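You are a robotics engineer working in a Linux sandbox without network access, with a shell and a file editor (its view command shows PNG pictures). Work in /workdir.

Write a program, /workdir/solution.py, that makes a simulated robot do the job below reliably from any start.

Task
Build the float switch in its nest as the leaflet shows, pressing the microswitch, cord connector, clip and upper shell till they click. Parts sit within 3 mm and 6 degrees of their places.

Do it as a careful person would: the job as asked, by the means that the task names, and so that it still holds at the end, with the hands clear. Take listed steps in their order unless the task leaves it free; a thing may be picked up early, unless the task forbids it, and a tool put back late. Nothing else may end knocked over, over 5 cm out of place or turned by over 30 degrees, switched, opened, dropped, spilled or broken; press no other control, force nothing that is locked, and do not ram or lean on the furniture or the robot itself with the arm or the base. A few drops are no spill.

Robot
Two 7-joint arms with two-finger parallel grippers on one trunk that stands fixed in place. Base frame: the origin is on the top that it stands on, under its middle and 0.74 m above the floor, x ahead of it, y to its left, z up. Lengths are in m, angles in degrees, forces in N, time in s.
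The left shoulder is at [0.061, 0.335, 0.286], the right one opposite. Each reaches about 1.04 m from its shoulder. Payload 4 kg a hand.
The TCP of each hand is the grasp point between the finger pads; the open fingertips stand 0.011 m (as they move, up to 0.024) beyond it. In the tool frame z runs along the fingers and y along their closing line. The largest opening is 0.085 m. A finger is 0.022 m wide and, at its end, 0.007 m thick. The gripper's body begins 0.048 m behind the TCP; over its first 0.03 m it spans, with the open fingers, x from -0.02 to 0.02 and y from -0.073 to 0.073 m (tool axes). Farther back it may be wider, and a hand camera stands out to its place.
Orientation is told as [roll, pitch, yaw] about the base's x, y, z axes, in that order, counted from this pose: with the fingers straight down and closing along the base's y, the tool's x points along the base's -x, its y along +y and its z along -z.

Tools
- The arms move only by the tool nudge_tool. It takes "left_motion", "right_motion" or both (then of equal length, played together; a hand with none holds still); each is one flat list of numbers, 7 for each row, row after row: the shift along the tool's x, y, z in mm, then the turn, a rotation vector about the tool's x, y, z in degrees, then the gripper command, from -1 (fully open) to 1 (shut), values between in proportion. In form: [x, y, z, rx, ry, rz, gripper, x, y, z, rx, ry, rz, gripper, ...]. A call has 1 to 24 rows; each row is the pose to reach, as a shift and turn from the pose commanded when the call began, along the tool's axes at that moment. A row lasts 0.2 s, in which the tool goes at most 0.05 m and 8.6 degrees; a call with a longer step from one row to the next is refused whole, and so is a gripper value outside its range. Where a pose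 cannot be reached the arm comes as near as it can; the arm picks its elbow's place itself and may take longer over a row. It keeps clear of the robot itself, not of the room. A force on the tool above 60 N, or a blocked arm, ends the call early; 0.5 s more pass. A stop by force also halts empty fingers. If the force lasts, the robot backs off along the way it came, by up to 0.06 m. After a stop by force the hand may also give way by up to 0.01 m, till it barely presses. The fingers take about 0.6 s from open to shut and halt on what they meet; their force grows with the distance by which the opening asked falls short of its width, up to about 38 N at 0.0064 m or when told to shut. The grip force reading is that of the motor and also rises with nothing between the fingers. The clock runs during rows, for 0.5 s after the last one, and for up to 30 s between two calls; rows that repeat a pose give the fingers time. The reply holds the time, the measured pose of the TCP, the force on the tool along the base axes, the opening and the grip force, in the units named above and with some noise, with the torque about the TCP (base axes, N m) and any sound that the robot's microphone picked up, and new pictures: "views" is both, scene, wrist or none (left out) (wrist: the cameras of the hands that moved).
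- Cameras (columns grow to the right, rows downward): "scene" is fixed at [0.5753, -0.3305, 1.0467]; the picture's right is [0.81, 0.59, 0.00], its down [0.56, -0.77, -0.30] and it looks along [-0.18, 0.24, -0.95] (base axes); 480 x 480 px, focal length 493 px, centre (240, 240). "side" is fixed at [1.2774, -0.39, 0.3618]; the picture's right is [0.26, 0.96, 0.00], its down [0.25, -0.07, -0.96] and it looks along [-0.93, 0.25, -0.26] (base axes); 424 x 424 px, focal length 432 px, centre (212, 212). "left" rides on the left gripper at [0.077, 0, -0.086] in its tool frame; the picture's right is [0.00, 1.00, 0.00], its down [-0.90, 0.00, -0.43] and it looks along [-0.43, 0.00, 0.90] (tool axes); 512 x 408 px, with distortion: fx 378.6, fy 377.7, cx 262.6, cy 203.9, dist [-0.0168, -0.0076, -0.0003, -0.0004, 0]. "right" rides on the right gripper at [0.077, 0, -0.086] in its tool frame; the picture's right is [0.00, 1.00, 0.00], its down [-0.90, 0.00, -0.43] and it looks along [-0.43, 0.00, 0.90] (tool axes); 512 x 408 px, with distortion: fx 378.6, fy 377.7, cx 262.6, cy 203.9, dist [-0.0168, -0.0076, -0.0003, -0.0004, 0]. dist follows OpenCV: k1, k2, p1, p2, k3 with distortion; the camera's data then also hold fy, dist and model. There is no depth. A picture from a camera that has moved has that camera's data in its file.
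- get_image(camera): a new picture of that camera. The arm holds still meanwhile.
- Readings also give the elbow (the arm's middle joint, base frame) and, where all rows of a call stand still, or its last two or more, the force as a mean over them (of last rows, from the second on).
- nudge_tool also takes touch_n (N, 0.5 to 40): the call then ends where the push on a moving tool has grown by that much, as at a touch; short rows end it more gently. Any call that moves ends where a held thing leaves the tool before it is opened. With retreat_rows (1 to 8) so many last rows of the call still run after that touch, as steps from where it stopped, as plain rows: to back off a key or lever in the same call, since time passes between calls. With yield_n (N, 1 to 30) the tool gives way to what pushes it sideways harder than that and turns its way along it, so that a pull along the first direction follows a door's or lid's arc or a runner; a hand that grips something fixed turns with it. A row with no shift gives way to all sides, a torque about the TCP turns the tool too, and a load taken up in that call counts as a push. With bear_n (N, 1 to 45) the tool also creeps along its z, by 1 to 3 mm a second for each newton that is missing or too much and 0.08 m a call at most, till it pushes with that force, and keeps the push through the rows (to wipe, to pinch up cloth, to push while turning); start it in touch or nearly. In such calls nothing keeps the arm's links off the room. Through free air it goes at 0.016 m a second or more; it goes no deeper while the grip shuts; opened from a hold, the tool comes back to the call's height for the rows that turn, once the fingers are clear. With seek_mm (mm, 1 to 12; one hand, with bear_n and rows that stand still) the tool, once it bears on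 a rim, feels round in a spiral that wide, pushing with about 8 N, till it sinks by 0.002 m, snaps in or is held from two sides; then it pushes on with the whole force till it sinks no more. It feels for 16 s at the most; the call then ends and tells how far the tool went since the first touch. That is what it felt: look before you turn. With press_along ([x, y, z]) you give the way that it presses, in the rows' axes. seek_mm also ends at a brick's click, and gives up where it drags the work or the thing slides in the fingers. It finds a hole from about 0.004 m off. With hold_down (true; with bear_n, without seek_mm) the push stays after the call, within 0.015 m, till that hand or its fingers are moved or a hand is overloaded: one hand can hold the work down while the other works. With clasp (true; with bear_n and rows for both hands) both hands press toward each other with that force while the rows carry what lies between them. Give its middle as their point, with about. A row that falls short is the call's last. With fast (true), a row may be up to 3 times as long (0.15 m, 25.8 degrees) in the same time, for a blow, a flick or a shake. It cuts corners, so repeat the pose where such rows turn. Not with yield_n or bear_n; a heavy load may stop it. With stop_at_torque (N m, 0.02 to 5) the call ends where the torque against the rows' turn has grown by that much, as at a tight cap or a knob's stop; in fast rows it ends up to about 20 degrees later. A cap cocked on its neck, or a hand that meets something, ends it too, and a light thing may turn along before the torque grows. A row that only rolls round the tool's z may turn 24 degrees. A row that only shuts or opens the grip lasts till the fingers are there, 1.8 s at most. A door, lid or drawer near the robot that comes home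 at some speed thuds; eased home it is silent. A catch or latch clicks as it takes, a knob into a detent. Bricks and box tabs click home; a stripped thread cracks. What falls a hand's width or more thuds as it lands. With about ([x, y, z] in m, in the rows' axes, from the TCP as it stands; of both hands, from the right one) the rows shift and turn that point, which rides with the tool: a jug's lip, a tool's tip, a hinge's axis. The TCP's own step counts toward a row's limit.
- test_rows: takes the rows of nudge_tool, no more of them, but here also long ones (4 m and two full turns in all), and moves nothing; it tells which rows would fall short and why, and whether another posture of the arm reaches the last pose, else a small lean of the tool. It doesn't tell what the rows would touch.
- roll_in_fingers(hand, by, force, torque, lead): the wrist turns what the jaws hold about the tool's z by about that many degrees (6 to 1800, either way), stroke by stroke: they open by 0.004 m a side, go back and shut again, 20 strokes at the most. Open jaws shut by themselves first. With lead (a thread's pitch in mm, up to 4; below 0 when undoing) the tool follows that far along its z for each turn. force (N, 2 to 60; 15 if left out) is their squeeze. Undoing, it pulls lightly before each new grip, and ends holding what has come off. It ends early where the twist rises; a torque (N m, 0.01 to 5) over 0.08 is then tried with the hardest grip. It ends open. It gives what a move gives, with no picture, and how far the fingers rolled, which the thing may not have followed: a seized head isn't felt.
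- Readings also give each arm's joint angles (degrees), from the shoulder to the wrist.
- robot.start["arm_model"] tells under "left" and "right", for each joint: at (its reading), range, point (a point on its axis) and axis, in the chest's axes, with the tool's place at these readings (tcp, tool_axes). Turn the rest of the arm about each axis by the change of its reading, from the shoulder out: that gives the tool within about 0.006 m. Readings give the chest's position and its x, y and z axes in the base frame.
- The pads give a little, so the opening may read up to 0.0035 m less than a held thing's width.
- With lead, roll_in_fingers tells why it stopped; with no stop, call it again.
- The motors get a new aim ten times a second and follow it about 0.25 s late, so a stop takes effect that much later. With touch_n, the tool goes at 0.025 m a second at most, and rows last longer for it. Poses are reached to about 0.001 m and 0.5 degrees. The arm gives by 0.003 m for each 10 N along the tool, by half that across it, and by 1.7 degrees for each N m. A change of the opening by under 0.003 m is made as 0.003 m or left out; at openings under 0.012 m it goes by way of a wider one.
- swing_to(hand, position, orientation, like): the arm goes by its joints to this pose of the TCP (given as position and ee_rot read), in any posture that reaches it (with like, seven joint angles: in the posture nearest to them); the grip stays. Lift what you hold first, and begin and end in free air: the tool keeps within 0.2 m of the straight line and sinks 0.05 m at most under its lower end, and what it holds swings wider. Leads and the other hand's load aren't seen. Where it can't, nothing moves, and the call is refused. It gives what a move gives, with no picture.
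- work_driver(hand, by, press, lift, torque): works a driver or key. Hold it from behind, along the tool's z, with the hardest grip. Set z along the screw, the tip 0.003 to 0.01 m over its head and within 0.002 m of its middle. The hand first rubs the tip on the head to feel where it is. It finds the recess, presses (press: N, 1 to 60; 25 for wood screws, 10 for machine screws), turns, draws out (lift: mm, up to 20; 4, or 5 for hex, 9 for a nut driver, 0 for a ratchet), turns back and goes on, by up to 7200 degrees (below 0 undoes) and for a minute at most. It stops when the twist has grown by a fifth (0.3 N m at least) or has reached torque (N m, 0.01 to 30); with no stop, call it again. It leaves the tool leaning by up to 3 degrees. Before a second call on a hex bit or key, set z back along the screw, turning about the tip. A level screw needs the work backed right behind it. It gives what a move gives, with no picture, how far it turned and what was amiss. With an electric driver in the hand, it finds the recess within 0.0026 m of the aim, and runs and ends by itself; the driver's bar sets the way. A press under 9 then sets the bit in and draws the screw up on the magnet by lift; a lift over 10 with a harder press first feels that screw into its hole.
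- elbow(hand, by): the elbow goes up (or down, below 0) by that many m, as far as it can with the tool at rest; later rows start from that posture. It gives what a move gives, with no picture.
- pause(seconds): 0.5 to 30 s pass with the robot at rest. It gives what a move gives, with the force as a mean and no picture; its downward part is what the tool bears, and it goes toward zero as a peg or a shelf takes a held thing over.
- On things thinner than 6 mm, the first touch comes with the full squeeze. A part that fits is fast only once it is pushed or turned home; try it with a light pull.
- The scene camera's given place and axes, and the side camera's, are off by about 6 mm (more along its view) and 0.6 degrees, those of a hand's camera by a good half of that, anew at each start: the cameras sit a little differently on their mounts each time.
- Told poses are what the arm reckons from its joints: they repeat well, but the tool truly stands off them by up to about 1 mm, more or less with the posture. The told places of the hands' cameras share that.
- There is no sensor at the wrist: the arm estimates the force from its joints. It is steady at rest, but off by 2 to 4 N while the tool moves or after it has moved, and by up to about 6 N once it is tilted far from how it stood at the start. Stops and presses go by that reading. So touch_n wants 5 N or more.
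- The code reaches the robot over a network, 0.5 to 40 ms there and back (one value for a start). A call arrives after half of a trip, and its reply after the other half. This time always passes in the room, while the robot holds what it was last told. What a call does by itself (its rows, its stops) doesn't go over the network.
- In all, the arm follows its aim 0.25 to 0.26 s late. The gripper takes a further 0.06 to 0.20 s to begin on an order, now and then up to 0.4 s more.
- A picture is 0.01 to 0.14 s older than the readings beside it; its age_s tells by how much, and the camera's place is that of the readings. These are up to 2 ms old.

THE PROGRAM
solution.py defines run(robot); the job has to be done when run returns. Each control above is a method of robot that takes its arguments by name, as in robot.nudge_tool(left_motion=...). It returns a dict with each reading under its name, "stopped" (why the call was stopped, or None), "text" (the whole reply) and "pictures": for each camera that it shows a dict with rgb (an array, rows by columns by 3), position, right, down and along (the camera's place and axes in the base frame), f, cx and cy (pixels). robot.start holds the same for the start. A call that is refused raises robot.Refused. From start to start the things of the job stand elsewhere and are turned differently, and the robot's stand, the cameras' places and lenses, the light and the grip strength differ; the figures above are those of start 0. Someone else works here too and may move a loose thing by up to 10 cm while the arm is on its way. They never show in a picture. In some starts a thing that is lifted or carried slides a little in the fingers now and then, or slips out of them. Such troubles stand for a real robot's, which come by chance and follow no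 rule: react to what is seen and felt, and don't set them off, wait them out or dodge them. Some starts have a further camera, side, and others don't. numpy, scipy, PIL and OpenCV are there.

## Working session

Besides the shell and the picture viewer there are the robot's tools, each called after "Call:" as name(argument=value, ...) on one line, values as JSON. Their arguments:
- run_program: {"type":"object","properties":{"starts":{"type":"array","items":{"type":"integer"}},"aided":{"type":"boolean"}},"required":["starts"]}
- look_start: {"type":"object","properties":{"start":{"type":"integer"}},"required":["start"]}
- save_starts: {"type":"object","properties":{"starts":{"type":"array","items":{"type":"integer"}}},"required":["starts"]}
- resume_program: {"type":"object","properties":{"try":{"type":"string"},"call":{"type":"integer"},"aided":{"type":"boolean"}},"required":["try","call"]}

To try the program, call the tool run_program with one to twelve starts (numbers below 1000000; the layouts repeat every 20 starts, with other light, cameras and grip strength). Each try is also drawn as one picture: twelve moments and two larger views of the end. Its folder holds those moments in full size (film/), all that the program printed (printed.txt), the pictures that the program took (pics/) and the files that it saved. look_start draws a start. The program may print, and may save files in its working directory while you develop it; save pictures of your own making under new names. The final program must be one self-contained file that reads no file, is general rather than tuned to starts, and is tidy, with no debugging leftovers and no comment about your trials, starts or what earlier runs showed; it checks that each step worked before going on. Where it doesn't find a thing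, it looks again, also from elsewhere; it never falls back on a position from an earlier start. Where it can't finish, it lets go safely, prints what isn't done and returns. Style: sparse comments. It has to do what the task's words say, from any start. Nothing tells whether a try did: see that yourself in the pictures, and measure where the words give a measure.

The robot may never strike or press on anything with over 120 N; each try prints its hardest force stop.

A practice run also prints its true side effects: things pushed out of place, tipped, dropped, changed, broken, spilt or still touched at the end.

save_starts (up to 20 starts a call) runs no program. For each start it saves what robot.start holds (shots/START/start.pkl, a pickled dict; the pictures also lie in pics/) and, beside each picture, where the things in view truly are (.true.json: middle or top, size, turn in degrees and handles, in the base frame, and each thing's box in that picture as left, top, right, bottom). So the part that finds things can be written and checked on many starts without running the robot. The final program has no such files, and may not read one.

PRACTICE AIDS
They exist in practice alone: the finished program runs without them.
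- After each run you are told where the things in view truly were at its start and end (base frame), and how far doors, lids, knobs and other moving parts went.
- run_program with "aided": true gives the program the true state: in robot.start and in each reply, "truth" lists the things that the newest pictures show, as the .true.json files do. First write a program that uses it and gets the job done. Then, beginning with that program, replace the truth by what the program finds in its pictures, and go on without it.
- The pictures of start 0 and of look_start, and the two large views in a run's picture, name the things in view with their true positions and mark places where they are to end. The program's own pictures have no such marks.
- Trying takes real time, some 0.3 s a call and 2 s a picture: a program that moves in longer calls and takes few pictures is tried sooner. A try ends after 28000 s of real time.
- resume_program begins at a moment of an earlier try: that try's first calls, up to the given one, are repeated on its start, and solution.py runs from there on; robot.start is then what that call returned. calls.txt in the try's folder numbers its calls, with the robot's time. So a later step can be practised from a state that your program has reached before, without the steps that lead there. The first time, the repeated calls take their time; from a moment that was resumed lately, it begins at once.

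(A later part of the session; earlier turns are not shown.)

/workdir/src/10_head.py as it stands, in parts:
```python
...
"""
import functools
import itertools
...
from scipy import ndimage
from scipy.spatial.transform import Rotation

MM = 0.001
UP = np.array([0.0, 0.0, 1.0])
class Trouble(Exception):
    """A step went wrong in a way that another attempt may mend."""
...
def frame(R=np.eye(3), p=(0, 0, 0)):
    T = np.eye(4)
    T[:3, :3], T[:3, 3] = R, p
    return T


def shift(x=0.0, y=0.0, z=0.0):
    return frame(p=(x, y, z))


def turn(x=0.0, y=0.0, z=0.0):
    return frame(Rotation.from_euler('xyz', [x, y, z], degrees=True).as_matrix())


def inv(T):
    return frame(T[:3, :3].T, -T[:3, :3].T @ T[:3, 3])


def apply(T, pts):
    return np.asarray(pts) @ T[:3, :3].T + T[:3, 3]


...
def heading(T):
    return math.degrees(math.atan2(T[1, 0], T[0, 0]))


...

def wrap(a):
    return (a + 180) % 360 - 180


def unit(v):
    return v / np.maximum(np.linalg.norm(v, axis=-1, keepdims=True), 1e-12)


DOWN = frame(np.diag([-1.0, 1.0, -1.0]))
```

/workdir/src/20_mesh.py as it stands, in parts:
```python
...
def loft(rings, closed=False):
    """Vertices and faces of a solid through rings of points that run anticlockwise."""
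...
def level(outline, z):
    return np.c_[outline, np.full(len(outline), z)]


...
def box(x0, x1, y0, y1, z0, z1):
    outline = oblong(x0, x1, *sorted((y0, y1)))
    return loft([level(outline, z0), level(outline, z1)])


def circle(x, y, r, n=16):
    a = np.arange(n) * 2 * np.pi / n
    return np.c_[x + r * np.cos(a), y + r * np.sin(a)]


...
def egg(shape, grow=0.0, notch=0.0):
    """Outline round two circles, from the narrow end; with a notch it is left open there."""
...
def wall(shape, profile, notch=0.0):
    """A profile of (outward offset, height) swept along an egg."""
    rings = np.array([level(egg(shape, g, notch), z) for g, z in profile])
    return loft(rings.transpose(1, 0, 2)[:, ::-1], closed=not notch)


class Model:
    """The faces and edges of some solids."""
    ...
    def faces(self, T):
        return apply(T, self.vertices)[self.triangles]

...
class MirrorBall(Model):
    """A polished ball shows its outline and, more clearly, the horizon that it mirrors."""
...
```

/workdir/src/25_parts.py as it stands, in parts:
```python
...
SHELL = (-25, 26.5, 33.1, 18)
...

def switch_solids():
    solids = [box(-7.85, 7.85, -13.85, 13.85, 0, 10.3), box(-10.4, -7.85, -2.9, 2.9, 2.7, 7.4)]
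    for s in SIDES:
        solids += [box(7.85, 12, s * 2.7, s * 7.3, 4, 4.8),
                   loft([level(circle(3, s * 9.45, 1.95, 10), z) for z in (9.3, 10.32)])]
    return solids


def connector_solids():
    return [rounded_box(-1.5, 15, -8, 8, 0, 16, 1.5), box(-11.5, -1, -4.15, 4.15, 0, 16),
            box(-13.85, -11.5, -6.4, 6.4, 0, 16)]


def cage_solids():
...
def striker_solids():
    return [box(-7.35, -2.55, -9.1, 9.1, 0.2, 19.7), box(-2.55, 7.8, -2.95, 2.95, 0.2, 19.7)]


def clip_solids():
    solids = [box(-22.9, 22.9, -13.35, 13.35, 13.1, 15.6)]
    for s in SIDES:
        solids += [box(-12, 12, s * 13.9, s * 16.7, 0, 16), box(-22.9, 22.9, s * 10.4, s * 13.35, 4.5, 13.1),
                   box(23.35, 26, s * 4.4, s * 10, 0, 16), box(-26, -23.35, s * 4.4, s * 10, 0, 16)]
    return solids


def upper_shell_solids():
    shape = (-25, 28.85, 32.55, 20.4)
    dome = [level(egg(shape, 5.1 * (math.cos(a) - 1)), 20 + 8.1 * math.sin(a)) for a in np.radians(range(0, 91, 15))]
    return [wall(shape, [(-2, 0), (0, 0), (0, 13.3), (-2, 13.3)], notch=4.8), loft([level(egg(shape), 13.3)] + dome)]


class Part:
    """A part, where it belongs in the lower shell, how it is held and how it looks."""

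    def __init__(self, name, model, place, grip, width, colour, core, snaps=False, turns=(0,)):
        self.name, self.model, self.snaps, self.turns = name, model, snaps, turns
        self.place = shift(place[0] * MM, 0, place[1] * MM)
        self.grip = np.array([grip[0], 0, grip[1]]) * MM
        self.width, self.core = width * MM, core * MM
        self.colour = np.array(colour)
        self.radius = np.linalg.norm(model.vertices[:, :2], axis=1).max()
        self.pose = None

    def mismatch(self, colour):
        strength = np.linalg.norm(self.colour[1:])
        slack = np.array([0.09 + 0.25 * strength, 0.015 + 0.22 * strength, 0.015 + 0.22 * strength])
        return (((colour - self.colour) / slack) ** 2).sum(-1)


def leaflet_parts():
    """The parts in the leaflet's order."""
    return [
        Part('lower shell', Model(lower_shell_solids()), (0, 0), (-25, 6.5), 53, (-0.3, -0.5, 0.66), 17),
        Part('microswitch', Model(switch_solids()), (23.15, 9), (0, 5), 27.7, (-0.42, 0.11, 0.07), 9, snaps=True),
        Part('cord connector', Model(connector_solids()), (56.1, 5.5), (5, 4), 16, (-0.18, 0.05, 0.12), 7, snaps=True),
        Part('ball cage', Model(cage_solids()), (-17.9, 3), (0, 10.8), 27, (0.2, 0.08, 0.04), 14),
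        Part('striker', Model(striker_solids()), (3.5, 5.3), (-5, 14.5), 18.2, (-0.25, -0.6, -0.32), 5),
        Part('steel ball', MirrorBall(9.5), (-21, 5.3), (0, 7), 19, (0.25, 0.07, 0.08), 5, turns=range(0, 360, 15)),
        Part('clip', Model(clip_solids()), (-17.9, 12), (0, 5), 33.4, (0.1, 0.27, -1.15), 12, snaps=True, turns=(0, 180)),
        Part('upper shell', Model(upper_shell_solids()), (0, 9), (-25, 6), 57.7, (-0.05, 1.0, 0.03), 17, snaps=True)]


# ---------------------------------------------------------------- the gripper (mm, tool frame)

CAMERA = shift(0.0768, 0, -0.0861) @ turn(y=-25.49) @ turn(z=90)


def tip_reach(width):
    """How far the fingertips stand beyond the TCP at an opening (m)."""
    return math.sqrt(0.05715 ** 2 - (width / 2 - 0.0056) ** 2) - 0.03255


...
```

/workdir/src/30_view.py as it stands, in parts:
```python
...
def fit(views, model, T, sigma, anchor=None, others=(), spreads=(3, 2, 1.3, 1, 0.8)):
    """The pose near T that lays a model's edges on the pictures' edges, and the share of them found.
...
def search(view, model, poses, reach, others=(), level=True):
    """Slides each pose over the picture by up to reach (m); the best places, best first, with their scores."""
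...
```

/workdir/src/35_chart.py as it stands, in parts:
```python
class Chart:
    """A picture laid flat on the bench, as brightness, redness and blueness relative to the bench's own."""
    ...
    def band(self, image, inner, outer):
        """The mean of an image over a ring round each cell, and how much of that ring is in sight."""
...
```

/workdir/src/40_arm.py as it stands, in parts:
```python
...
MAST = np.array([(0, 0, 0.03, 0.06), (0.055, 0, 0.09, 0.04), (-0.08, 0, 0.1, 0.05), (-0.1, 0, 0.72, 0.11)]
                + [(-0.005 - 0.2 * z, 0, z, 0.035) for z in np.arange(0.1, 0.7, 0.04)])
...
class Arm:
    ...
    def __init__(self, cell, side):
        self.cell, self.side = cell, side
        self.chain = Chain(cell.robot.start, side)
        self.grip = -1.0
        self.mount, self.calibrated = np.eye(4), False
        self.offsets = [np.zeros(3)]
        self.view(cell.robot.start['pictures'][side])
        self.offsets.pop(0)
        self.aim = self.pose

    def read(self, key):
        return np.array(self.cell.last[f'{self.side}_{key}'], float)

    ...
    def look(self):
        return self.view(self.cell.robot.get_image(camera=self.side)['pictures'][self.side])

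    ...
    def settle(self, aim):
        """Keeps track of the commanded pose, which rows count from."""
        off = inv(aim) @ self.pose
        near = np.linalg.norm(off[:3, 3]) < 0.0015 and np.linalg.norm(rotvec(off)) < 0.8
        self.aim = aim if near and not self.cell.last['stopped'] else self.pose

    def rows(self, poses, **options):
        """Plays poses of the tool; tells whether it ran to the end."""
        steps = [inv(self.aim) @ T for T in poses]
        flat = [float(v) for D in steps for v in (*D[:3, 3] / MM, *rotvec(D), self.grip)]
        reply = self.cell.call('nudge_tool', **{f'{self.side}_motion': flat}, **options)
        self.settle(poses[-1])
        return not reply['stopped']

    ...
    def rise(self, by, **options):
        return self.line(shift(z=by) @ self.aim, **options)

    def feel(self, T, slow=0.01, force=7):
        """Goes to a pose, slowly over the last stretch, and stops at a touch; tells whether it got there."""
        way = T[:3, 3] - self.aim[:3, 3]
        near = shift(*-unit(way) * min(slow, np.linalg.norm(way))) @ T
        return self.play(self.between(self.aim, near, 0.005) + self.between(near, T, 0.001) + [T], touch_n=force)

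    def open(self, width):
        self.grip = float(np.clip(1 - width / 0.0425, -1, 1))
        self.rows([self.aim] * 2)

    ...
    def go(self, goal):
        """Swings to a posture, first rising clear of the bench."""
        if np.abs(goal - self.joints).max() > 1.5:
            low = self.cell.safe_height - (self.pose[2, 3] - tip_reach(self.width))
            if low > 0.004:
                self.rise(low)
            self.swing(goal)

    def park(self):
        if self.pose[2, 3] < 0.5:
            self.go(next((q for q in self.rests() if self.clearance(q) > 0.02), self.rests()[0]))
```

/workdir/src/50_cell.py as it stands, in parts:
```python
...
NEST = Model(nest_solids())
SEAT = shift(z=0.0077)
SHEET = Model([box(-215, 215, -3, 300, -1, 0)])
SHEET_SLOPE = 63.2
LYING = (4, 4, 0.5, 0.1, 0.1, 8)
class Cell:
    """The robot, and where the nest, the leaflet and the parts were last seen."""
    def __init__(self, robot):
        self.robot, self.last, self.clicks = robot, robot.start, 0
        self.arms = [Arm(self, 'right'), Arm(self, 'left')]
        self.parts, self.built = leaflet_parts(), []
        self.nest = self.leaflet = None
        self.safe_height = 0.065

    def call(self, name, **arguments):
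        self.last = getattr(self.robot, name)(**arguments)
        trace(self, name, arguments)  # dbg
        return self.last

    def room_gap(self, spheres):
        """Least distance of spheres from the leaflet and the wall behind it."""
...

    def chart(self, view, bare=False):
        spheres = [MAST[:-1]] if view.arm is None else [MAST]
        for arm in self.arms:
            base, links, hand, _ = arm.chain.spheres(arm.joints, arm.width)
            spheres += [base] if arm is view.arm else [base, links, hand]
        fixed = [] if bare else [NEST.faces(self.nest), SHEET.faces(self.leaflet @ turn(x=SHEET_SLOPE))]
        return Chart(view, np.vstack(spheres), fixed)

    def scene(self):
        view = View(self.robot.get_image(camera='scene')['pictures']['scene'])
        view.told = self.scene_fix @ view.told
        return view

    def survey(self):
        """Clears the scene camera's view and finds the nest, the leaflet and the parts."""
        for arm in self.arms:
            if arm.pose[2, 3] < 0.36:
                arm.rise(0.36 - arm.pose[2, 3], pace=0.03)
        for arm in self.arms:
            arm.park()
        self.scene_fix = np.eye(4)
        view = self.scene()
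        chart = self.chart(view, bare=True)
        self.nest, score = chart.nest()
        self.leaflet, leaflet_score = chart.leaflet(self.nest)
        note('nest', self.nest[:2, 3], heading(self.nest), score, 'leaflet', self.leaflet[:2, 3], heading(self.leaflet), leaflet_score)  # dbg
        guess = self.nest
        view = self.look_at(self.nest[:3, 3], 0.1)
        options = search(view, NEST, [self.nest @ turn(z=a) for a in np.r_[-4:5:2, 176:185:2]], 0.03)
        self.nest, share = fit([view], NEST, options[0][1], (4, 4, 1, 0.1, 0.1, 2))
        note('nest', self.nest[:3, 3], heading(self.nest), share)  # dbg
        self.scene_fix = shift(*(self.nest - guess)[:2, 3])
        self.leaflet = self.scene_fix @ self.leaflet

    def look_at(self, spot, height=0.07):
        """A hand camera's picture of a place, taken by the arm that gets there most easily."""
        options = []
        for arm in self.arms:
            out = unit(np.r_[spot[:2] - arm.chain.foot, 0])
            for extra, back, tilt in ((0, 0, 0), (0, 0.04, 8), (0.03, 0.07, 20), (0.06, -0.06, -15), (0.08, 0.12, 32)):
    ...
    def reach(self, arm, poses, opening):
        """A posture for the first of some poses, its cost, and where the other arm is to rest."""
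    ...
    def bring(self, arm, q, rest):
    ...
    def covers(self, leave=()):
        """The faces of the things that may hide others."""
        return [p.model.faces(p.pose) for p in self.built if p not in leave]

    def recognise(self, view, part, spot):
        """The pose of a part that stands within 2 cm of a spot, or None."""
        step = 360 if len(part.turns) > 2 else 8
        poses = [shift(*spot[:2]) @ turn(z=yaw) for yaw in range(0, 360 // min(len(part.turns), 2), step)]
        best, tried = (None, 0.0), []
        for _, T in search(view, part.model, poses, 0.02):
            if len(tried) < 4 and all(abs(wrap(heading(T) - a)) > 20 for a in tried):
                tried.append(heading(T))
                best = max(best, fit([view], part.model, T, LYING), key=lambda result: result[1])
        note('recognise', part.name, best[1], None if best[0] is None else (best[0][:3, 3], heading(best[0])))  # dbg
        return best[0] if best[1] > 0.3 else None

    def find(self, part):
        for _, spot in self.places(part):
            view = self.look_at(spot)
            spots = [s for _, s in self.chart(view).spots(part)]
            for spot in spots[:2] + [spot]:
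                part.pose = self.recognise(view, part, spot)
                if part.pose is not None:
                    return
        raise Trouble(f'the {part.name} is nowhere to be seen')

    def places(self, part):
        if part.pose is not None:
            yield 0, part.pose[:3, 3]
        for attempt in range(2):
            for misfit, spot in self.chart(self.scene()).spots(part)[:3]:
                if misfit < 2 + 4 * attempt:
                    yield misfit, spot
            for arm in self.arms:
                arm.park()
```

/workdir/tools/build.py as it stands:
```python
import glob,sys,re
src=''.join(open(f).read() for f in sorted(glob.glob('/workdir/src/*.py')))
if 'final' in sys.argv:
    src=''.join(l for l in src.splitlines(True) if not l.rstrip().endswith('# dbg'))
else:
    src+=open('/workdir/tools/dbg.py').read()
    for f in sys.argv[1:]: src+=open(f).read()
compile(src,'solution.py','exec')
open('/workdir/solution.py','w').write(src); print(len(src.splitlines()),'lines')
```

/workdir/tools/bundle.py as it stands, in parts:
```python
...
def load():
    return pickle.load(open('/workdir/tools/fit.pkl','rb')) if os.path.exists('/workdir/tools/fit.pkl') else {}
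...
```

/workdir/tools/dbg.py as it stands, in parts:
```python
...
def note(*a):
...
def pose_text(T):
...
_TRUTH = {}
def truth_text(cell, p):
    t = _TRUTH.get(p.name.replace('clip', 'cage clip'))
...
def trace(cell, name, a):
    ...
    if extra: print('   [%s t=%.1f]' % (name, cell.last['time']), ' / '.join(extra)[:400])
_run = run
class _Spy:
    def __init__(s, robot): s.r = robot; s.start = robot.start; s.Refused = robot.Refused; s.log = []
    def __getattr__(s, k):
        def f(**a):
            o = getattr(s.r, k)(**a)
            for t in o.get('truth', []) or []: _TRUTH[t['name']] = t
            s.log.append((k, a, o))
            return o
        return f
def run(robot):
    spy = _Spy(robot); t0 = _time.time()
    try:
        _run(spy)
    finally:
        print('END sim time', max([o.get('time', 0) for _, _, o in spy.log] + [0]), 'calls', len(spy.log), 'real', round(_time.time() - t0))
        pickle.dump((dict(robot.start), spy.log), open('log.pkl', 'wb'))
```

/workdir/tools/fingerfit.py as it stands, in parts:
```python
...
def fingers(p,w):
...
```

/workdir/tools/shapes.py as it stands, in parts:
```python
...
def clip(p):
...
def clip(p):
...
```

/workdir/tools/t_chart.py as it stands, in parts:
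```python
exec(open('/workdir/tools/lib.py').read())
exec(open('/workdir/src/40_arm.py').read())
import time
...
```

View /workdir/view/a.png

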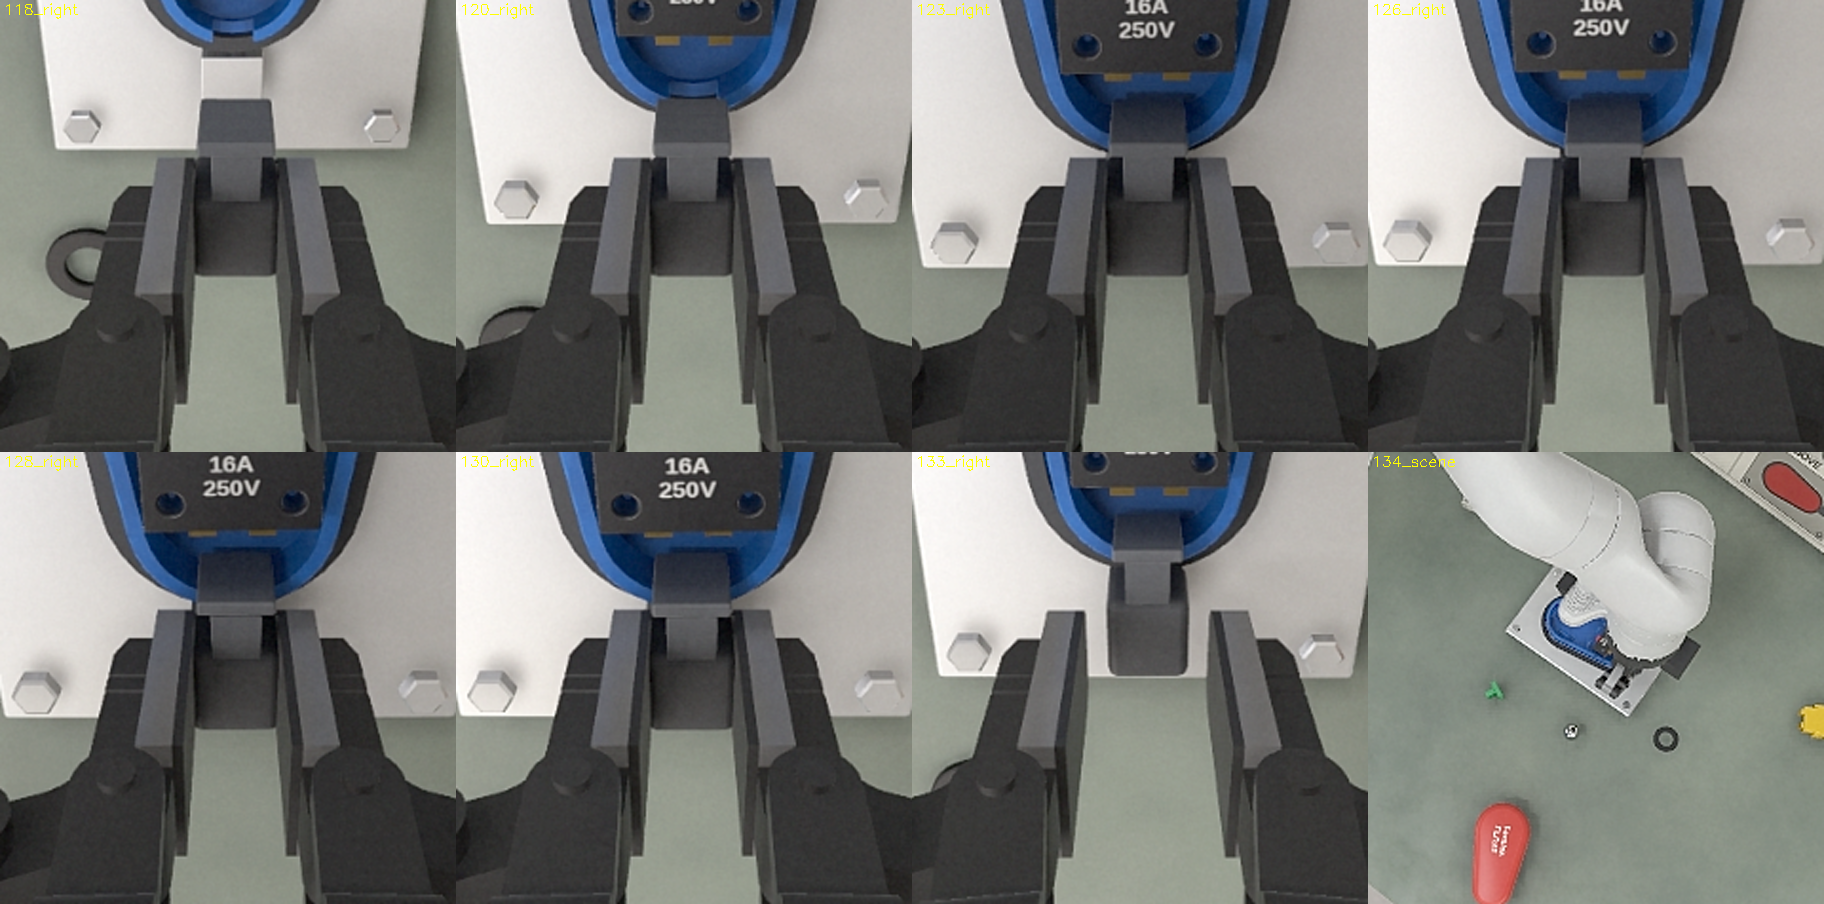

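```bash
cd /workdir; python3 - <<'E'
s=open('/workdir/src/25_parts.py').read()
i=s.index('SHELL = '); j=s.index('def switch_solids')
s=s[:i]+'''SHELL = (-24.85, 26.35, 32.95, 17.9)
SIDES = (-1, 1)


def nest_solids():
    return [box(-79.6, 89.6, -49.7, 49.7, 0.2, 7.2), box(58, 70.7, -7.7, 7.7, 7.8, 13.5),
            wall(SHELL, [(0.7, 7.8), (6.15, 7.8), (6.15, 12.7), (2.15, 12.7), (0.7, 10.8)])]


def lower_shell_solids():
    solids = [wall(SHELL, [(-3, 0), (0, 0), (0, 13.8), (-3, 13.8)], notch=5),
              loft([level(egg(SHELL, -0.5), 0.1), level(egg(SHELL, -0.5), 3.9)]),
              box(15.2, 31, -12.85, 12.85, 3.9, 9.9), box(-44.4, -41.3, -8, 8, 3.9, 8.9)]
    for s in SIDES:
        solids += [box(-32.9, -6.9, s * 14, s * 17, 3.9, 8.9), box(5.7, 8.6, s * 5, s * 13, 3.9, 8.9),
                   loft([level(circle(26, s * 9.5, r, 12), z) for r, z in ((1.35, 9.9), (1.35, 15.3), (0.5, 17))])]
    return solids


'''+s[j:]
i=s.index('class Part:'); j=s.index('# ---------------------------------------------------------------- the gripper')
s=s[:i]+'''class Part:
    """A part: how it looks, how it is held and where it belongs.

    place is its x and z in the lower shell, grip the x of the fingertips and their usual and greatest height,
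    colour its mean over a disc of radius core, press the x at which a part that snaps is pushed home.
    """

    def __init__(self, name, model, place, grip, width, colour, core, press=None, turns=(0,)):
        self.name, self.model, self.turns = name, model, turns
        self.place = shift(place[0] * MM, 0, place[1] * MM)
        self.grip_x, self.grip_z, self.grip_limit = np.multiply(grip, MM)
        self.width, self.core, self.colour = width * MM, core * MM, np.array(colour)
        self.press = None if press is None else np.array([press * MM, 0, model.high[2]])
        self.radius = np.linalg.norm(model.vertices[:, :2], axis=1).max()
        self.round = isinstance(model, MirrorBall)
        self.pose = self.spot = None

    def mismatch(self, colour):
        strength = np.linalg.norm(self.colour[1:])
        slack = np.array([0.09 + 0.25 * strength, 0.015 + 0.22 * strength, 0.015 + 0.22 * strength])
        return (((colour - self.colour) / slack) ** 2).sum(-1)


def leaflet_parts():
    """The parts in the leaflet's order."""
    return [
        Part('lower shell', Model(lower_shell_solids()), (0, 0), (-24, 6.5, 10), 52, (-0.3, -0.5, 0.66), 17),
        Part('microswitch', Model(switch_solids()), (23, 10), (0, 5, 6.5), 28, (-0.42, 0.11, 0.07), 9, press=1),
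        Part('cord connector', Model(connector_solids()), (56.1, 6), (5, 4, 11), 16, (-0.18, 0.05, 0.12), 7, press=-6),
        Part('ball cage', Model(cage_solids()), (-17.9, 4.2), (0, 10.8, 12), 27, (0.2, 0.08, 0.04), 14),
        Part('striker', Model(striker_solids()), (3.8, 6.6), (-5, 14.5, 15.5), 18, (-0.25, -0.6, -0.32), 5),
        Part('steel ball', MirrorBall(9.5), (-21, 6.6), (0, 7, 8.3), 19, (0.25, 0.07, 0.08), 5, turns=range(0, 180, 20)),
        Part('clip', Model(clip_solids()), (-17.9, 13), (0, 5, 11), 33, (0.1, 0.27, -1.15), 12, press=0, turns=(0, 180)),
        Part('upper shell', Model(upper_shell_solids()), (0, 9.5), (-24, 6, 15), 57, (-0.05, 1.0, 0.03), 17, press=0)]


'''+s[j:]
s+='''
def finger_points(width):
    """Points on the leading faces of the fingers."""
    half, tip = width / 2, tip_reach(width)
    return np.array([(x * MM, s * (half + y * MM), tip - z * MM) for s in SIDES
                     for xs, ys, z in ((11, (0, 6.6), 0), (8, (11, 15), 7), (14, (20, 31, 42), 39))
                     for x in np.linspace(-xs, xs, 5) for y in ys])


'''
open('/workdir/src/25_parts.py','w').write(s.replace('\n\n\ndef finger_points','\n\n\ndef finger_points'))
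s=open('/workdir/src/10_head.py').read()
s=s.replace("from scipy.spatial.transform","from scipy.spatial import ConvexHull\nfrom scipy.spatial.transform")
s=s.replace('''def wrap(a):''','''def upright(T, z=0.0):
    return shift(T[0, 3], T[1, 3], z) @ turn(z=heading(T))


def wrap(a):''')
open('/workdir/src/10_head.py','w').write(s)
s=open('/workdir/src/40_arm.py').read()
s=s.replace('''        self.grip = -1.0
''','''        self.grip, self.load = -1.0, None
''')
s=s.replace('''        self.aim = aim if near and not self.cell.last['stopped'] else self.pose
''','''        self.aim = aim if near and not self.cell.last['stopped'] else self.pose
        if self.load and self.width < self.load.width - 0.005:
            part, self.load = self.load, None
            part.pose, part.spot = None, self.pose[:3, 3] * [1, 1, 0]
            raise Trouble(f'the {part.name} slipped out of the fingers')
''')
s=s.replace('''    def open(self, width):
        self.grip = float(np.clip(1 - width / 0.0425, -1, 1))
''','''    def open(self, width):
        self.grip, self.load = float(np.clip(1 - width / 0.0425, -1, 1)), None
''')
s=s.replace('''            low = self.cell.safe_height - (self.pose[2, 3] - tip_reach(self.width))
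''','''            low = self.cell.headroom(self.load) - (self.pose[2, 3] - tip_reach(self.width))
''')
open('/workdir/src/40_arm.py','w').write(s)

s=open('/workdir/src/50_cell.py').read()
s=s.replace("SEAT = shift(z=0.0077)","""NEST_BLOCKS = [Model([solid]) for solid in nest_solids()
               + [loft([level(circle(x, y, 5), z) for z in (0, 12)]) for x in (-71, 81) for y in (-41, 41)]]
SEAT = shift(z=0.008)""")
s=s.replace("        self.safe_height = 0.065\n","")
s=s.replace('''        trace(self, name, arguments)  # dbg
''','''        trace(self, name, arguments)  # dbg
        self.clicks += sum(line.count('snap') + line.count('click')
                           for line in self.last['text'].splitlines() if line.startswith('heard'))
''')
s=s.replace('''    def chart(self, view, bare=False):''','''    def height(self, pts, leave=None, margin=0.002):
        """How high the nest and the parts stand at some places."""
        things = [apply(self.nest, block.vertices) for block in NEST_BLOCKS]
        for part in self.parts:
            if part is not leave and part.pose is not None:
                things.append(apply(part.pose, part.model.vertices))
            elif part is not leave and part.spot is not None:
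                things.append(level(circle(*part.spot[:2], 0.7 * part.radius), part.model.high[2]))
        top = np.zeros(len(pts))
        for corners in things:
            if np.all(corners.min(0)[:2] - margin < pts.max(0)[:2]) and np.all(corners.max(0)[:2] + margin > pts.min(0)[:2]):
                sides = ConvexHull(corners[:, :2]).equations
                inside = (pts[:, :2] @ sides[:, :2].T + sides[:, 2]).max(1) < margin
                top[inside] = np.maximum(top[inside], corners[:, 2].max())
        return top

    def headroom(self, load=None):
        """The height at which the fingertips pass over everything on the bench."""
        top = max([0.029] + [p.pose[2, 3] + p.model.high[2] for p in self.built])
        return top + 0.02 + (load.grip_limit if load else 0.005)

    def chart(self, view, bare=False):''')
s=s.replace('''        self.leaflet = self.scene_fix @ self.leaflet
''','''        self.leaflet = self.scene_fix @ self.leaflet
        scene.told = self.scene_fix @ scene.told
        self.overview = self.chart(scene, spheres=spheres)
        for part in self.parts:
            part.spot = next((spot for misfit, spot in self.overview.spots(part) if misfit < 2), None)
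            note('spot', part.name, part.spot)  # dbg
''')
s=s.replace('''        view = self.scene()
        chart = self.chart(view, bare=True)
''','''        scene, spheres = self.scene(), self.body()
        chart = Chart(scene, spheres)
''')
i=s.index('    def chart(self, view, bare'); j=s.index('    def scene(self)')
s=s[:i]+'''    def body(self, viewer=None):
        """Spheres over the robot, but for the arm that holds the camera."""
        spheres = [MAST[:-1]]
        for arm in self.arms:
            spheres += arm.chain.spheres(arm.joints, arm.width)[:1 if arm is viewer else 3]
        return np.vstack(spheres)

    def chart(self, view, spheres=None):
        fixed = [NEST.faces(self.nest), SHEET.faces(self.leaflet @ turn(x=SHEET_SLOPE)), *self.covers()]
        return Chart(view, self.body(view.arm) if spheres is None else spheres, fixed)

'''+s[j:]
i=s.index('    def recognise(self')
s=s[:i]+'''    def recognise(self, view, part, spot):
        """The pose of a part that stands within 2 cm of a spot, or None."""
        yaws = [0] if part.round else range(0, 360 // len(part.turns), 8)
        best, tried = (None, 0.0), []
        for _, T in search(view, part.model, [shift(*spot[:2]) @ turn(z=yaw) for yaw in yaws], 0.02):
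            if len(tried) < 4 and all(abs(wrap(heading(T) - a)) > 20 for a in tried):
                tried.append(heading(T))
                best = max(best, fit([view], part.model, T, LYING), key=lambda result: result[1])
        note('recognise', part.name, best[1], None if best[0] is None else pose_text(best[0]))  # dbg
        return best[0] if best[1] > 0.3 else None

    def find(self, part):
        """Measures where a part lies, and the parts that stand close by."""
        for spot in self.places(part):
            view = self.look_at(spot)
            chart = self.chart(view)
            for spot in [s for _, s in chart.spots(part)[:2]] + [spot]:
                part.pose = self.recognise(view, part, spot)
                if part.pose is not None:
                    part.spot = part.pose[:3, 3]
                    for other in self.parts:
                        if other is not part and other not in self.built:
                            self.notice(view, chart, other, part)
                    return
        raise Trouble(f'the {part.name} is nowhere to be seen')

    def notice(self, view, chart, other, part):
        for misfit, spot in chart.spots(other)[:1]:
            if misfit < 3 and part.radius < np.linalg.norm(spot - part.spot) < part.radius + other.radius + 0.04:
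                T = self.recognise(view, other, spot)
                if T is not None:
                    other.pose, other.spot = T, T[:3, 3]

    def places(self, part):
        if part.spot is not None:
            yield part.spot
        for attempt in range(2):
            for misfit, spot in self.chart(self.scene()).spots(part)[:3]:
                if misfit < 2 + 4 * attempt:
                    yield spot
            for arm in self.arms:
                arm.park()


'''
open('/workdir/src/50_cell.py','w').write(s)
E
cat > src/60_build.py <<'E'
# ---------------------------------------------------------------- handling

Grasp = collections.namedtuple('Grasp', 'cost arm posture rest spin hold opening direct')
TILTS = sorted(itertools.product(range(-32, 33, 8), range(-18, 19, 6)), key=lambda t: abs(t[0]) + 2.5 * abs(t[1]))


class Builder:
    """Takes up the parts and fits them, one after the other."""

    def __init__(self, robot):
        self.cell = Cell(robot)

    def base(self, part):
        """The built part that another sits in."""
        shell, cage = self.cell.parts[0], self.cell.parts[3]
        return None if part is shell else cage if part.name in ('striker', 'steel ball', 'clip') else shell

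    def goal(self, part):
        base, home = self.base(part), self.cell.nest @ SEAT @ part.place
        return upright(base.pose @ inv(base.place) @ part.place if base else home, home[2, 3])

    def grasps(self, part, pose, tilts, direct):
        """Ways to take a part at a pose; direct ones serve to fit it, too."""
        cell = self.cell
        for (pitch, roll), spin, flip in itertools.product(tilts, part.turns, (0, 180)):
            if spin == 180:
                continue
            turned = pose @ turn(z=spin)
            for spare, along in ((0.016, 0), (0.008, 0), (0.008, -0.004), (0.008, 0.004)):
                hold = (shift(part.grip_x + along, 0, part.grip_z if direct else 0.004) @ turn(x=roll, y=pitch)
                        @ turn(z=flip) @ DOWN @ shift(z=-tip_reach(part.width)))
                tips = apply(turned @ hold, np.vstack([finger_points(part.width + s) for s in (0, spare)]))
                hold = shift(z=max(0, (cell.height(tips, part) + 0.0015 - tips[:, 2]).max())) @ hold
                corners = apply(hold, [(x, s * part.width / 2, tip_reach(part.width)) for s in SIDES for x in (-0.006, 0.006)])
                if corners[:, 2].reshape(2, 2).min(1).max() <= part.grip_limit:
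                    break
            else:
                continue
            for arm in cell.arms:
                q, cost, rest = cell.reach(arm, self.column(turned @ hold), part.width + spare)
                if q is None:
                    continue
                cost += np.abs(q - arm.joints).max() / 200 + 0.5 * (spare < 0.016) + 0.5 * (along != 0)
                if direct:
                    ends = [cell.reach(arm, self.column(self.goal(part) @ turn(z=a) @ hold), part.width)
                            for a in part.turns]
                    cost += min(c + np.abs(end - q).max() / 200 if end is not None else math.inf for end, c, _ in ends)
                if cost < math.inf:
                    yield Grasp(cost, arm, q, rest, spin, hold, part.width + spare, direct)

    def column(self, T):
        """A pose of the tool with the one above it from which it is approached."""
        return [shift(z=max(self.cell.headroom() + 0.035 - T[2, 3], 0.03)) @ T, T]

    def best_grasp(self, part):
        for tilt, direct in [((0, 0), True)] + [(tilt, False) for tilt in TILTS]:
            options = list(self.grasps(part, upright(part.pose), [tilt], direct))
            if options:
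                note('grasp', tilt, direct, [(o.arm.side, round(o.cost, 2)) for o in options][:6])  # dbg
                return min(options, key=lambda grasp: grasp.cost)
        raise Trouble(f'no hand can get at the {part.name}')

    def track(self, view, part, reach=0.006):
        """Measures a part again that should be where it was."""
        _, T = search(view, part.model, [part.pose], reach)[0]
        T, share = fit([view], part.model, T, LYING)
        note('track', pose_text(T), share)  # dbg
        if share < 0.25:
            raise Trouble(f'the {part.name} is no longer there')
        part.pose = shift(*T[:3, 3]) @ turn(z=heading(part.pose)) if part.round else T

    def pick(self, part):
        """Finds a part and lifts it; gives the grasp and the part's pose in the tool's frame."""
        cell = self.cell
        cell.find(part)
        grasp = self.best_grasp(part)
        arm, hold = grasp.arm, grasp.hold
        part.pose = part.pose @ turn(z=grasp.spin)
        cell.bring(arm, grasp.posture, grasp.rest)
        arm.open(grasp.opening)
        self.track(arm.look(), part)
        tips = apply(hold, finger_points(grasp.opening))
        arm.line(shift(z=part.model.high[2] + 0.006 - tips[:, 2].min()) @ upright(part.pose) @ hold)
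        self.track(arm.look(), part, 0.003)
        if not arm.feel(upright(part.pose, part.pose[2, 3]) @ hold, slow=0.004):
            raise Trouble(f'a finger met something beside the {part.name}')
        arm.open(0)
        if abs(arm.width - part.width) > 0.0035:
            raise Trouble(f'the fingers did not close on the {part.name}')
        view = arm.look()
        held = inv(view.tool) @ part.pose
        held = turn(x=-math.degrees(math.asin(held[1, 2]))) @ held
        held[1, 3] = 0
        T, share = fit([view], part.model, view.tool @ held, (1, 0.5, 0.2, 0.5, 0.5, 3))
        held = inv(view.tool) @ T
        note('gripped', pose_text(T), share, 'width', arm.width, 'in hand', pose_text(hold @ held))  # dbg
        arm.load, part.pose, part.spot = part, None, None
        arm.rise(cell.headroom(part) - arm.pose[2, 3] + tip_reach(part.width))
        return grasp, self.in_hand(arm.look(), part, held)

    def in_hand(self, view, part, held):
        T, share = fit([view], part.model, view.tool @ held, (2, 0.5, 2, 0.5, 4, 2))
        note('in hand', pose_text(inv(held) @ inv(view.tool) @ T), share, view.arm.width)  # dbg
        return held

    def free_places(self, part):
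        """Poses on clear bench round the nest."""
        cell, chart = self.cell, self.cell.overview
        odd, seen = chart.band(chart.odd, 0, part.radius + 0.02)
        for pts in chart.pts[::12, ::12][((odd[..., 0] < 0.01) & (seen > 0.98))[::12, ::12]]:
            around = level(np.vstack([circle(*pts[:2], r) for r in (0.01, part.radius, part.radius + 0.025)]), 0)
            if np.linalg.norm(pts - cell.nest[:3, 3]) < 0.3 and not cell.height(around, part).any():
                yield pts * [1, 1, 0]

    def set_down(self, arm, part, held):
        """Stands a part on the bench where it can be taken well."""
        cell = self.cell
        here = arm.pose[:3, 3]
        spots = sorted(self.free_places(part),
                       key=lambda p: np.linalg.norm(p - here) + np.linalg.norm(p - cell.nest[:3, 3]) / 2)
        for limit, spot, yaw in itertools.product((1.5, 4, math.inf), spots[:120], (0, 180, 90, 270)):
            pose = shift(*spot) @ turn(z=heading(cell.nest) + yaw)
            q, cost, rest = cell.reach(arm, self.column(pose @ inv(held)), part.width + 0.01)
            if cost < limit and any(g.cost + cost < limit + 1 for g in self.grasps(part, pose, [(0, 0)], True)):
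                break
        else:
            raise Trouble(f'no room for the {part.name}')
        note('set down at', pose_text(pose))  # dbg
        cell.bring(arm, q, rest)
        arm.feel(shift(z=-0.002) @ pose @ inv(held), slow=0.008)
        arm.open(part.width + 0.012)
        part.pose, part.spot = pose, spot

    def update(self, view, part=None, held=None):
        """Measures the nest, with what is built in it, and the part that takes the next one."""
        cell = self.cell
        hand = [] if held is None else [part.model.faces(view.tool @ held)]
        nest, share = fit([view], NEST, cell.nest, (1.5, 1.5, 0.7, 0.05, 0.05, 0.5), others=cell.covers() + hand)
        note('nest moved', pose_text(inv(cell.nest) @ nest), share)  # dbg
        nest = upright(nest, nest[2, 3])
        for p in cell.built:
            p.pose = nest @ inv(cell.nest) @ p.pose
        cell.nest = nest
        base = part and self.base(part)
        if base:
            T, share = fit([view], base.model, base.pose, (0.4, 0.4, 0.1, 0.05, 0.05, 0.5),
                           others=cell.covers([base]) + hand, spreads=(1.5, 1, 0.8))
            note('base moved', pose_text(inv(base.pose) @ T), share)  # dbg
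            base.pose = T

    def bear(self, arm, forces, watch=None):
        """Pushes straight down, harder and harder, till something clicks."""
        clicks, way = self.cell.clicks, -UP - 0.15 * unit(np.r_[arm.pose[:2, 3] - arm.chain.foot, 0])
        for force in forces:
            arm.rows([arm.aim] * 6, bear_n=force, press_along=(unit(way) @ arm.aim[:3, :3]).tolist())
            felt = arm.read('contact_force')
            note('bear', force, felt, arm.read('moment'), way, watch and pose_text(watch()))  # dbg
            if self.cell.clicks > clicks:
                return True
        return False

    def press(self, arm, part):
        """Pushes a part home with the shut fingertips."""
        arm.open(0)
        tool = upright(arm.pose @ DOWN) @ DOWN
        tool[:3, 3] = apply(part.pose, part.press) + tip_reach(0) * UP
        arm.line(shift(z=0.008) @ tool)
        arm.feel(shift(z=-0.004) @ tool, slow=0.012)
        return self.bear(arm, (12, 20, 28, 36, 45, 45), lambda: inv(tool) @ arm.pose)

    def inspect(self, arm, part):
        cell = self.cell
        view = arm.look()
        self.update(view)
        for p in cell.built[::-1][:3]:
            T, share = fit([view], p.model, p.pose, (1.5, 1.5, 1.5, 2, 2, 2), others=cell.covers([p]) + [NEST.faces(cell.nest)])
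            note('built', p.name, pose_text(inv(cell.nest @ SEAT) @ T), share, truth_text(cell, p))  # dbg
            if p is part:
                p.pose = T

    def place(self, arm, part, held):
        cell = self.cell
        options = []
        for a in part.turns:
            q, cost, rest = cell.reach(arm, self.column(self.goal(part) @ turn(z=a) @ inv(held)), part.width + 0.01)
            if q is not None and (not part.round or abs(wrap(2 * (heading(inv(held)) + a))) < 20):
                options.append((cost + np.abs(q - arm.joints).max() / 200, q, rest, held @ turn(z=-a)))
        if not options:
            raise Trouble('cannot reach')
        _, q, rest, held = min(options, key=lambda option: option[0])
        cell.bring(arm, q, rest)
        view = arm.look()
        held = self.in_hand(view, part, held)
        self.update(view, part, held)
        top = max([0.0134] + [p.pose[2, 3] + p.model.high[2] for p in cell.built])
        above = top + 0.003 - self.goal(part)[2, 3]
        arm.line(shift(z=above) @ self.goal(part) @ inv(held))
        view = arm.look()
        held = self.in_hand(view, part, held)
        self.update(view, part, held)
        goal = self.goal(part)
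        note('hover error', pose_text(inv(goal) @ view.tool @ held))  # dbg
        arm.line(shift(z=above) @ goal @ inv(held))
        depth = 0.0075 if part.round else -0.003
        arm.feel(shift(z=depth) @ goal @ inv(held), slow=min(above - depth, 0.018))
        note('down', pose_text(inv(goal) @ arm.pose @ held), arm.read('contact_force'))  # dbg
        self.in_hand(arm.look(), part, held)
        clicks = cell.clicks
        if not part.round:
            self.bear(arm, (10,), lambda: inv(goal) @ arm.pose @ held)
        part.pose = arm.pose @ held if not part.round else goal
        arm.open(part.width + 0.007)
        cell.built.append(part)
        arm.rise(0.035)
        self.inspect(arm, part)
        if part.press is not None and cell.clicks == clicks:
            self.press(arm, part)
            arm.rise(0.03)
            arm.open(0.05)
            self.inspect(arm, part)

    def run(self):
        cell = self.cell
        cell.survey()
        for part in cell.parts:
            note('=====', part.name, cell.last['time'], len(cell.robot.log))  # dbg
            for attempt in range(5):
                try:
                    grasp, held = self.pick(part)
                    if not grasp.direct:
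                        self.set_down(grasp.arm, part, held)
                        continue
                    self.place(grasp.arm, part, held)
                    break
                except Trouble as trouble:
                    note('TROUBLE', trouble)  # dbg
                    for arm in cell.arms:
                        if arm.load:
                            return
            else:
                return
        for arm in cell.arms:
            arm.park()


def run(robot):
    Builder(robot).run()
E
sed -i 's/^import functools/import collections\nimport functools/' src/10_head.py
python3 - <<'E'
s=open('/workdir/tools/dbg.py').read()
i=s.index('_run = run')
s=s[:i]+'''_run = run
REPLAY = None
class _Spy:
    def __init__(s, robot):
        s.r = robot; s.start = robot.start; s.Refused = robot.Refused; s.log = []; s.old = []
        if REPLAY:
            import glob
            s.start, old = pickle.load(open(glob.glob('/workdir/runs/%03d_*' % REPLAY[0])[0] + '/log.pkl', 'rb'))
            s.old = old[:REPLAY[1]]
    def __getattr__(s, k):
        def f(**a):
            if len(s.log) < len(s.old):
                k0, a0, o = s.old[len(s.log)]
                if k0 != k: raise SystemExit('replay diverged at %d: %s / %s' % (len(s.log), k0, k))
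                if len(s.log) == len(s.old) - 1: print('>>>>> LIVE')
            else:
                o = getattr(s.r, k)(**a)
            for t in o.get('truth', []) or []: _TRUTH[t['name']] = t
            s.log.append((k, a, o))
            return o
        return f
def run(robot):
    spy = _Spy(robot); t0 = _time.time()
    try:
        _run(spy)
    finally:
        print('END sim time', max([o.get('time', 0) for _, _, o in spy.log] + [0]), 'calls', len(spy.log), 'real', round(_time.time() - t0))
        pickle.dump((dict(spy.start), spy.log), open('log.pkl', 'wb'))
'''
open('/workdir/tools/dbg.py','w').write(s)
E
python3 tools/build.py
```

```text
1404 lines
```

Call:
run_program(starts=[0], aided=true)

```text
start 0: the program ran to its end; ended at 335 s after 257 calls; force stops 0; side effects: none; picture: runs/009_start0/film.png
truly, at the start (base frame, m): lower shell middle [0.15, 0.067, 0.009], turned -81.0 degrees; ball cage middle [0.26, -0.038, 0.008], turned 13.0 degrees; striker middle [0.405, -0.215, 0.01], turned -114.0 degrees; steel ball middle [0.501, -0.2, 0.01], turned -26.0 degrees; microswitch middle [0.28, -0.171, 0.005], turned 154.0 degrees; cord connector middle [0.424, 0.046, 0.008], turned -91.0 degrees; cage clip middle [0.721, -0.03, 0.008], turned 28.0 degrees; upper shell middle [0.514, -0.35, 0.014], turned -64.0 degrees; leaflet middle [0.433, 0.254, 0.133], turned -5.0 degrees
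truly, at the end (base frame, m): lower shell middle [0.452, -0.1, 0.017], turned 0.0 degrees; ball cage middle [0.434, -0.101, 0.02], turned 0.0 degrees; striker middle [0.455, -0.101, 0.025], turned 0.0 degrees; steel ball middle [0.43, -0.101, 0.024], turned -26.0 degrees; microswitch middle [0.474, -0.1, 0.023], turned 0.0 degrees; cord connector middle [0.51, -0.101, 0.022], turned -1.0 degrees; cage clip middle [0.434, -0.101, 0.032], turned 0.0 degrees; upper shell middle [0.45, -0.102, 0.037], turned 1.0 degrees
) 0.935
track (513.7 -351.5 -0.5 | 0.0 -0.0 -64.0) 0.922
gripped (513.8 -351.5 -0.4 | 0.2 0.1 -63.9) 0.849 width 0.057 in hand (-0.0 0.1 0.3 | 0.2 -0.0 0.1)
in hand (-0.1 -0.1 -0.3 | -0.1 0.2 0.1) 0.865 0.057
in hand (0.0 -0.1 -0.2 | -0.2 0.4 0.1) 0.839 0.057
nest moved (0.2 0.2 -0.1 | 0.0 -0.0 -0.0) 0.96
base moved (-0.0 0.0 0.0 | 0.0 -0.0 0.0) 0.0
in hand (0.0 -0.2 -0.2 | -0.2 0.5 0.0) 0.863 0.057
nest moved (-0.0 -0.2 0.1 | 0.0 -0.0 -0.0) 0.951
base moved (0.0 0.0 0.0 | 0.0 0.0 -0.0) 0.0
hover error (-0.0 -0.0 25.8 | 0.2 0.3 -0.2)
   [nudge_tool t=306.6] stopped in row 19 (right hand): the force on the tool changed by as much as was asked; the commanded pose now lies on the row's line, as far along as the tool got
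down (-0.2 0.3 3.8 | 0.2 0.2 -0.1) [0.4 0.6 0.2]
in hand (0.7 -0.2 1.2 | -0.2 -3.3 0.1) 0.734 0.057
bear 10 [-0.7  0.8  8.8] [-0.22 -0.28  0.01] [-0.1272 -0.0795 -1.    ] (0.4 0.5 2.9 | 0.4 -0.2 -0.2)
nest moved (0.3 0.1 0.0 | 0.0 -0.0 0.0) 0.955
built upper shell (-0.1 0.2 12.5 | 2.1 0.4 0.9) 0.563 TRUE c(-2.0 -1.3 29.3) yaw 0 tilt 6 z [0.017, 0.056]
built clip (-17.8 -0.1 16.5 | 0.1 -0.8 0.2) 0.0 TRUE c(-18.0 -0.3 24.3) yaw 1 tilt 0 z [0.024, 0.04]
built steel ball (-21.3 0.4 6.8 | -0.7 -0.2 0.1) 0.0 TRUE c(-22.0 -0.3 16.3) yaw -26 tilt 3 z [0.014, 0.035]
   [nudge_tool t=316.9] stopped in row 11 (right hand): the force on the tool changed by as much as was asked; the commanded pose now lies on the row's line, as far along as the tool got
bear 12 [-3.2 -0.1 12.7] [-0.11 -0.18  0.03] [-0.1295 -0.0757 -1.    ] (0.0 -0.6 -2.4 | 0.2 0.2 -0.0)
bear 20 [-5.   0.4 19.9] [-0.18 -0.3   0.12] [-0.1295 -0.0757 -1.    ] (-0.2 -0.7 -2.2 | 0.3 0.5 -0.0)
bear 28 [-5.6 -1.  29.1] [-0.31 -0.29  0.18] [-0.1295 -0.0757 -1.    ] (-0.5 -1.0 -2.0 | 0.3 1.0 -0.0)
bear 36 [-6.5 -1.6 36.6] [-0.35 -0.36  0.14] [-0.1295 -0.0757 -1.    ] (-0.8 -1.4 -1.8 | 0.3 1.3 0.1)
bear 45 [-9.2 -3.7 46.6] [-0.37 -0.2   0.11] [-0.1295 -0.0757 -1.    ] (-0.9 -1.6 -1.7 | 0.3 1.5 0.1)
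bear 45 [-10.2  -3.6  47.4] [-0.39 -0.4   0.04] [-0.1295 -0.0757 -1.    ] (-0.9 -1.7 -1.7 | 0.3 1.5 0.1)
nest moved (-0.4 0.2 -0.1 | 0.0 -0.0 0.0) 0.929
built upper shell (0.4 -0.9 14.1 | -0.3 -0.5 1.5) 0.395 TRUE c(-2.6 -2.4 29.4) yaw 1 tilt 6 z [0.017, 0.056]
built clip (-17.8 -0.1 16.5 | 0.1 -0.8 0.2) 0.0 TRUE c(-18.6 -1.5 24.4) yaw 0 tilt 0 z [0.024, 0.04]
built steel ball (-21.3 0.4 6.8 | -0.7 -0.2 0.1) 0.0 TRUE c(-22.6 -1.5 16.4) yaw -26 tilt 4 z [0.014, 0.035]
END sim time 335.1 calls 257 real 297
```

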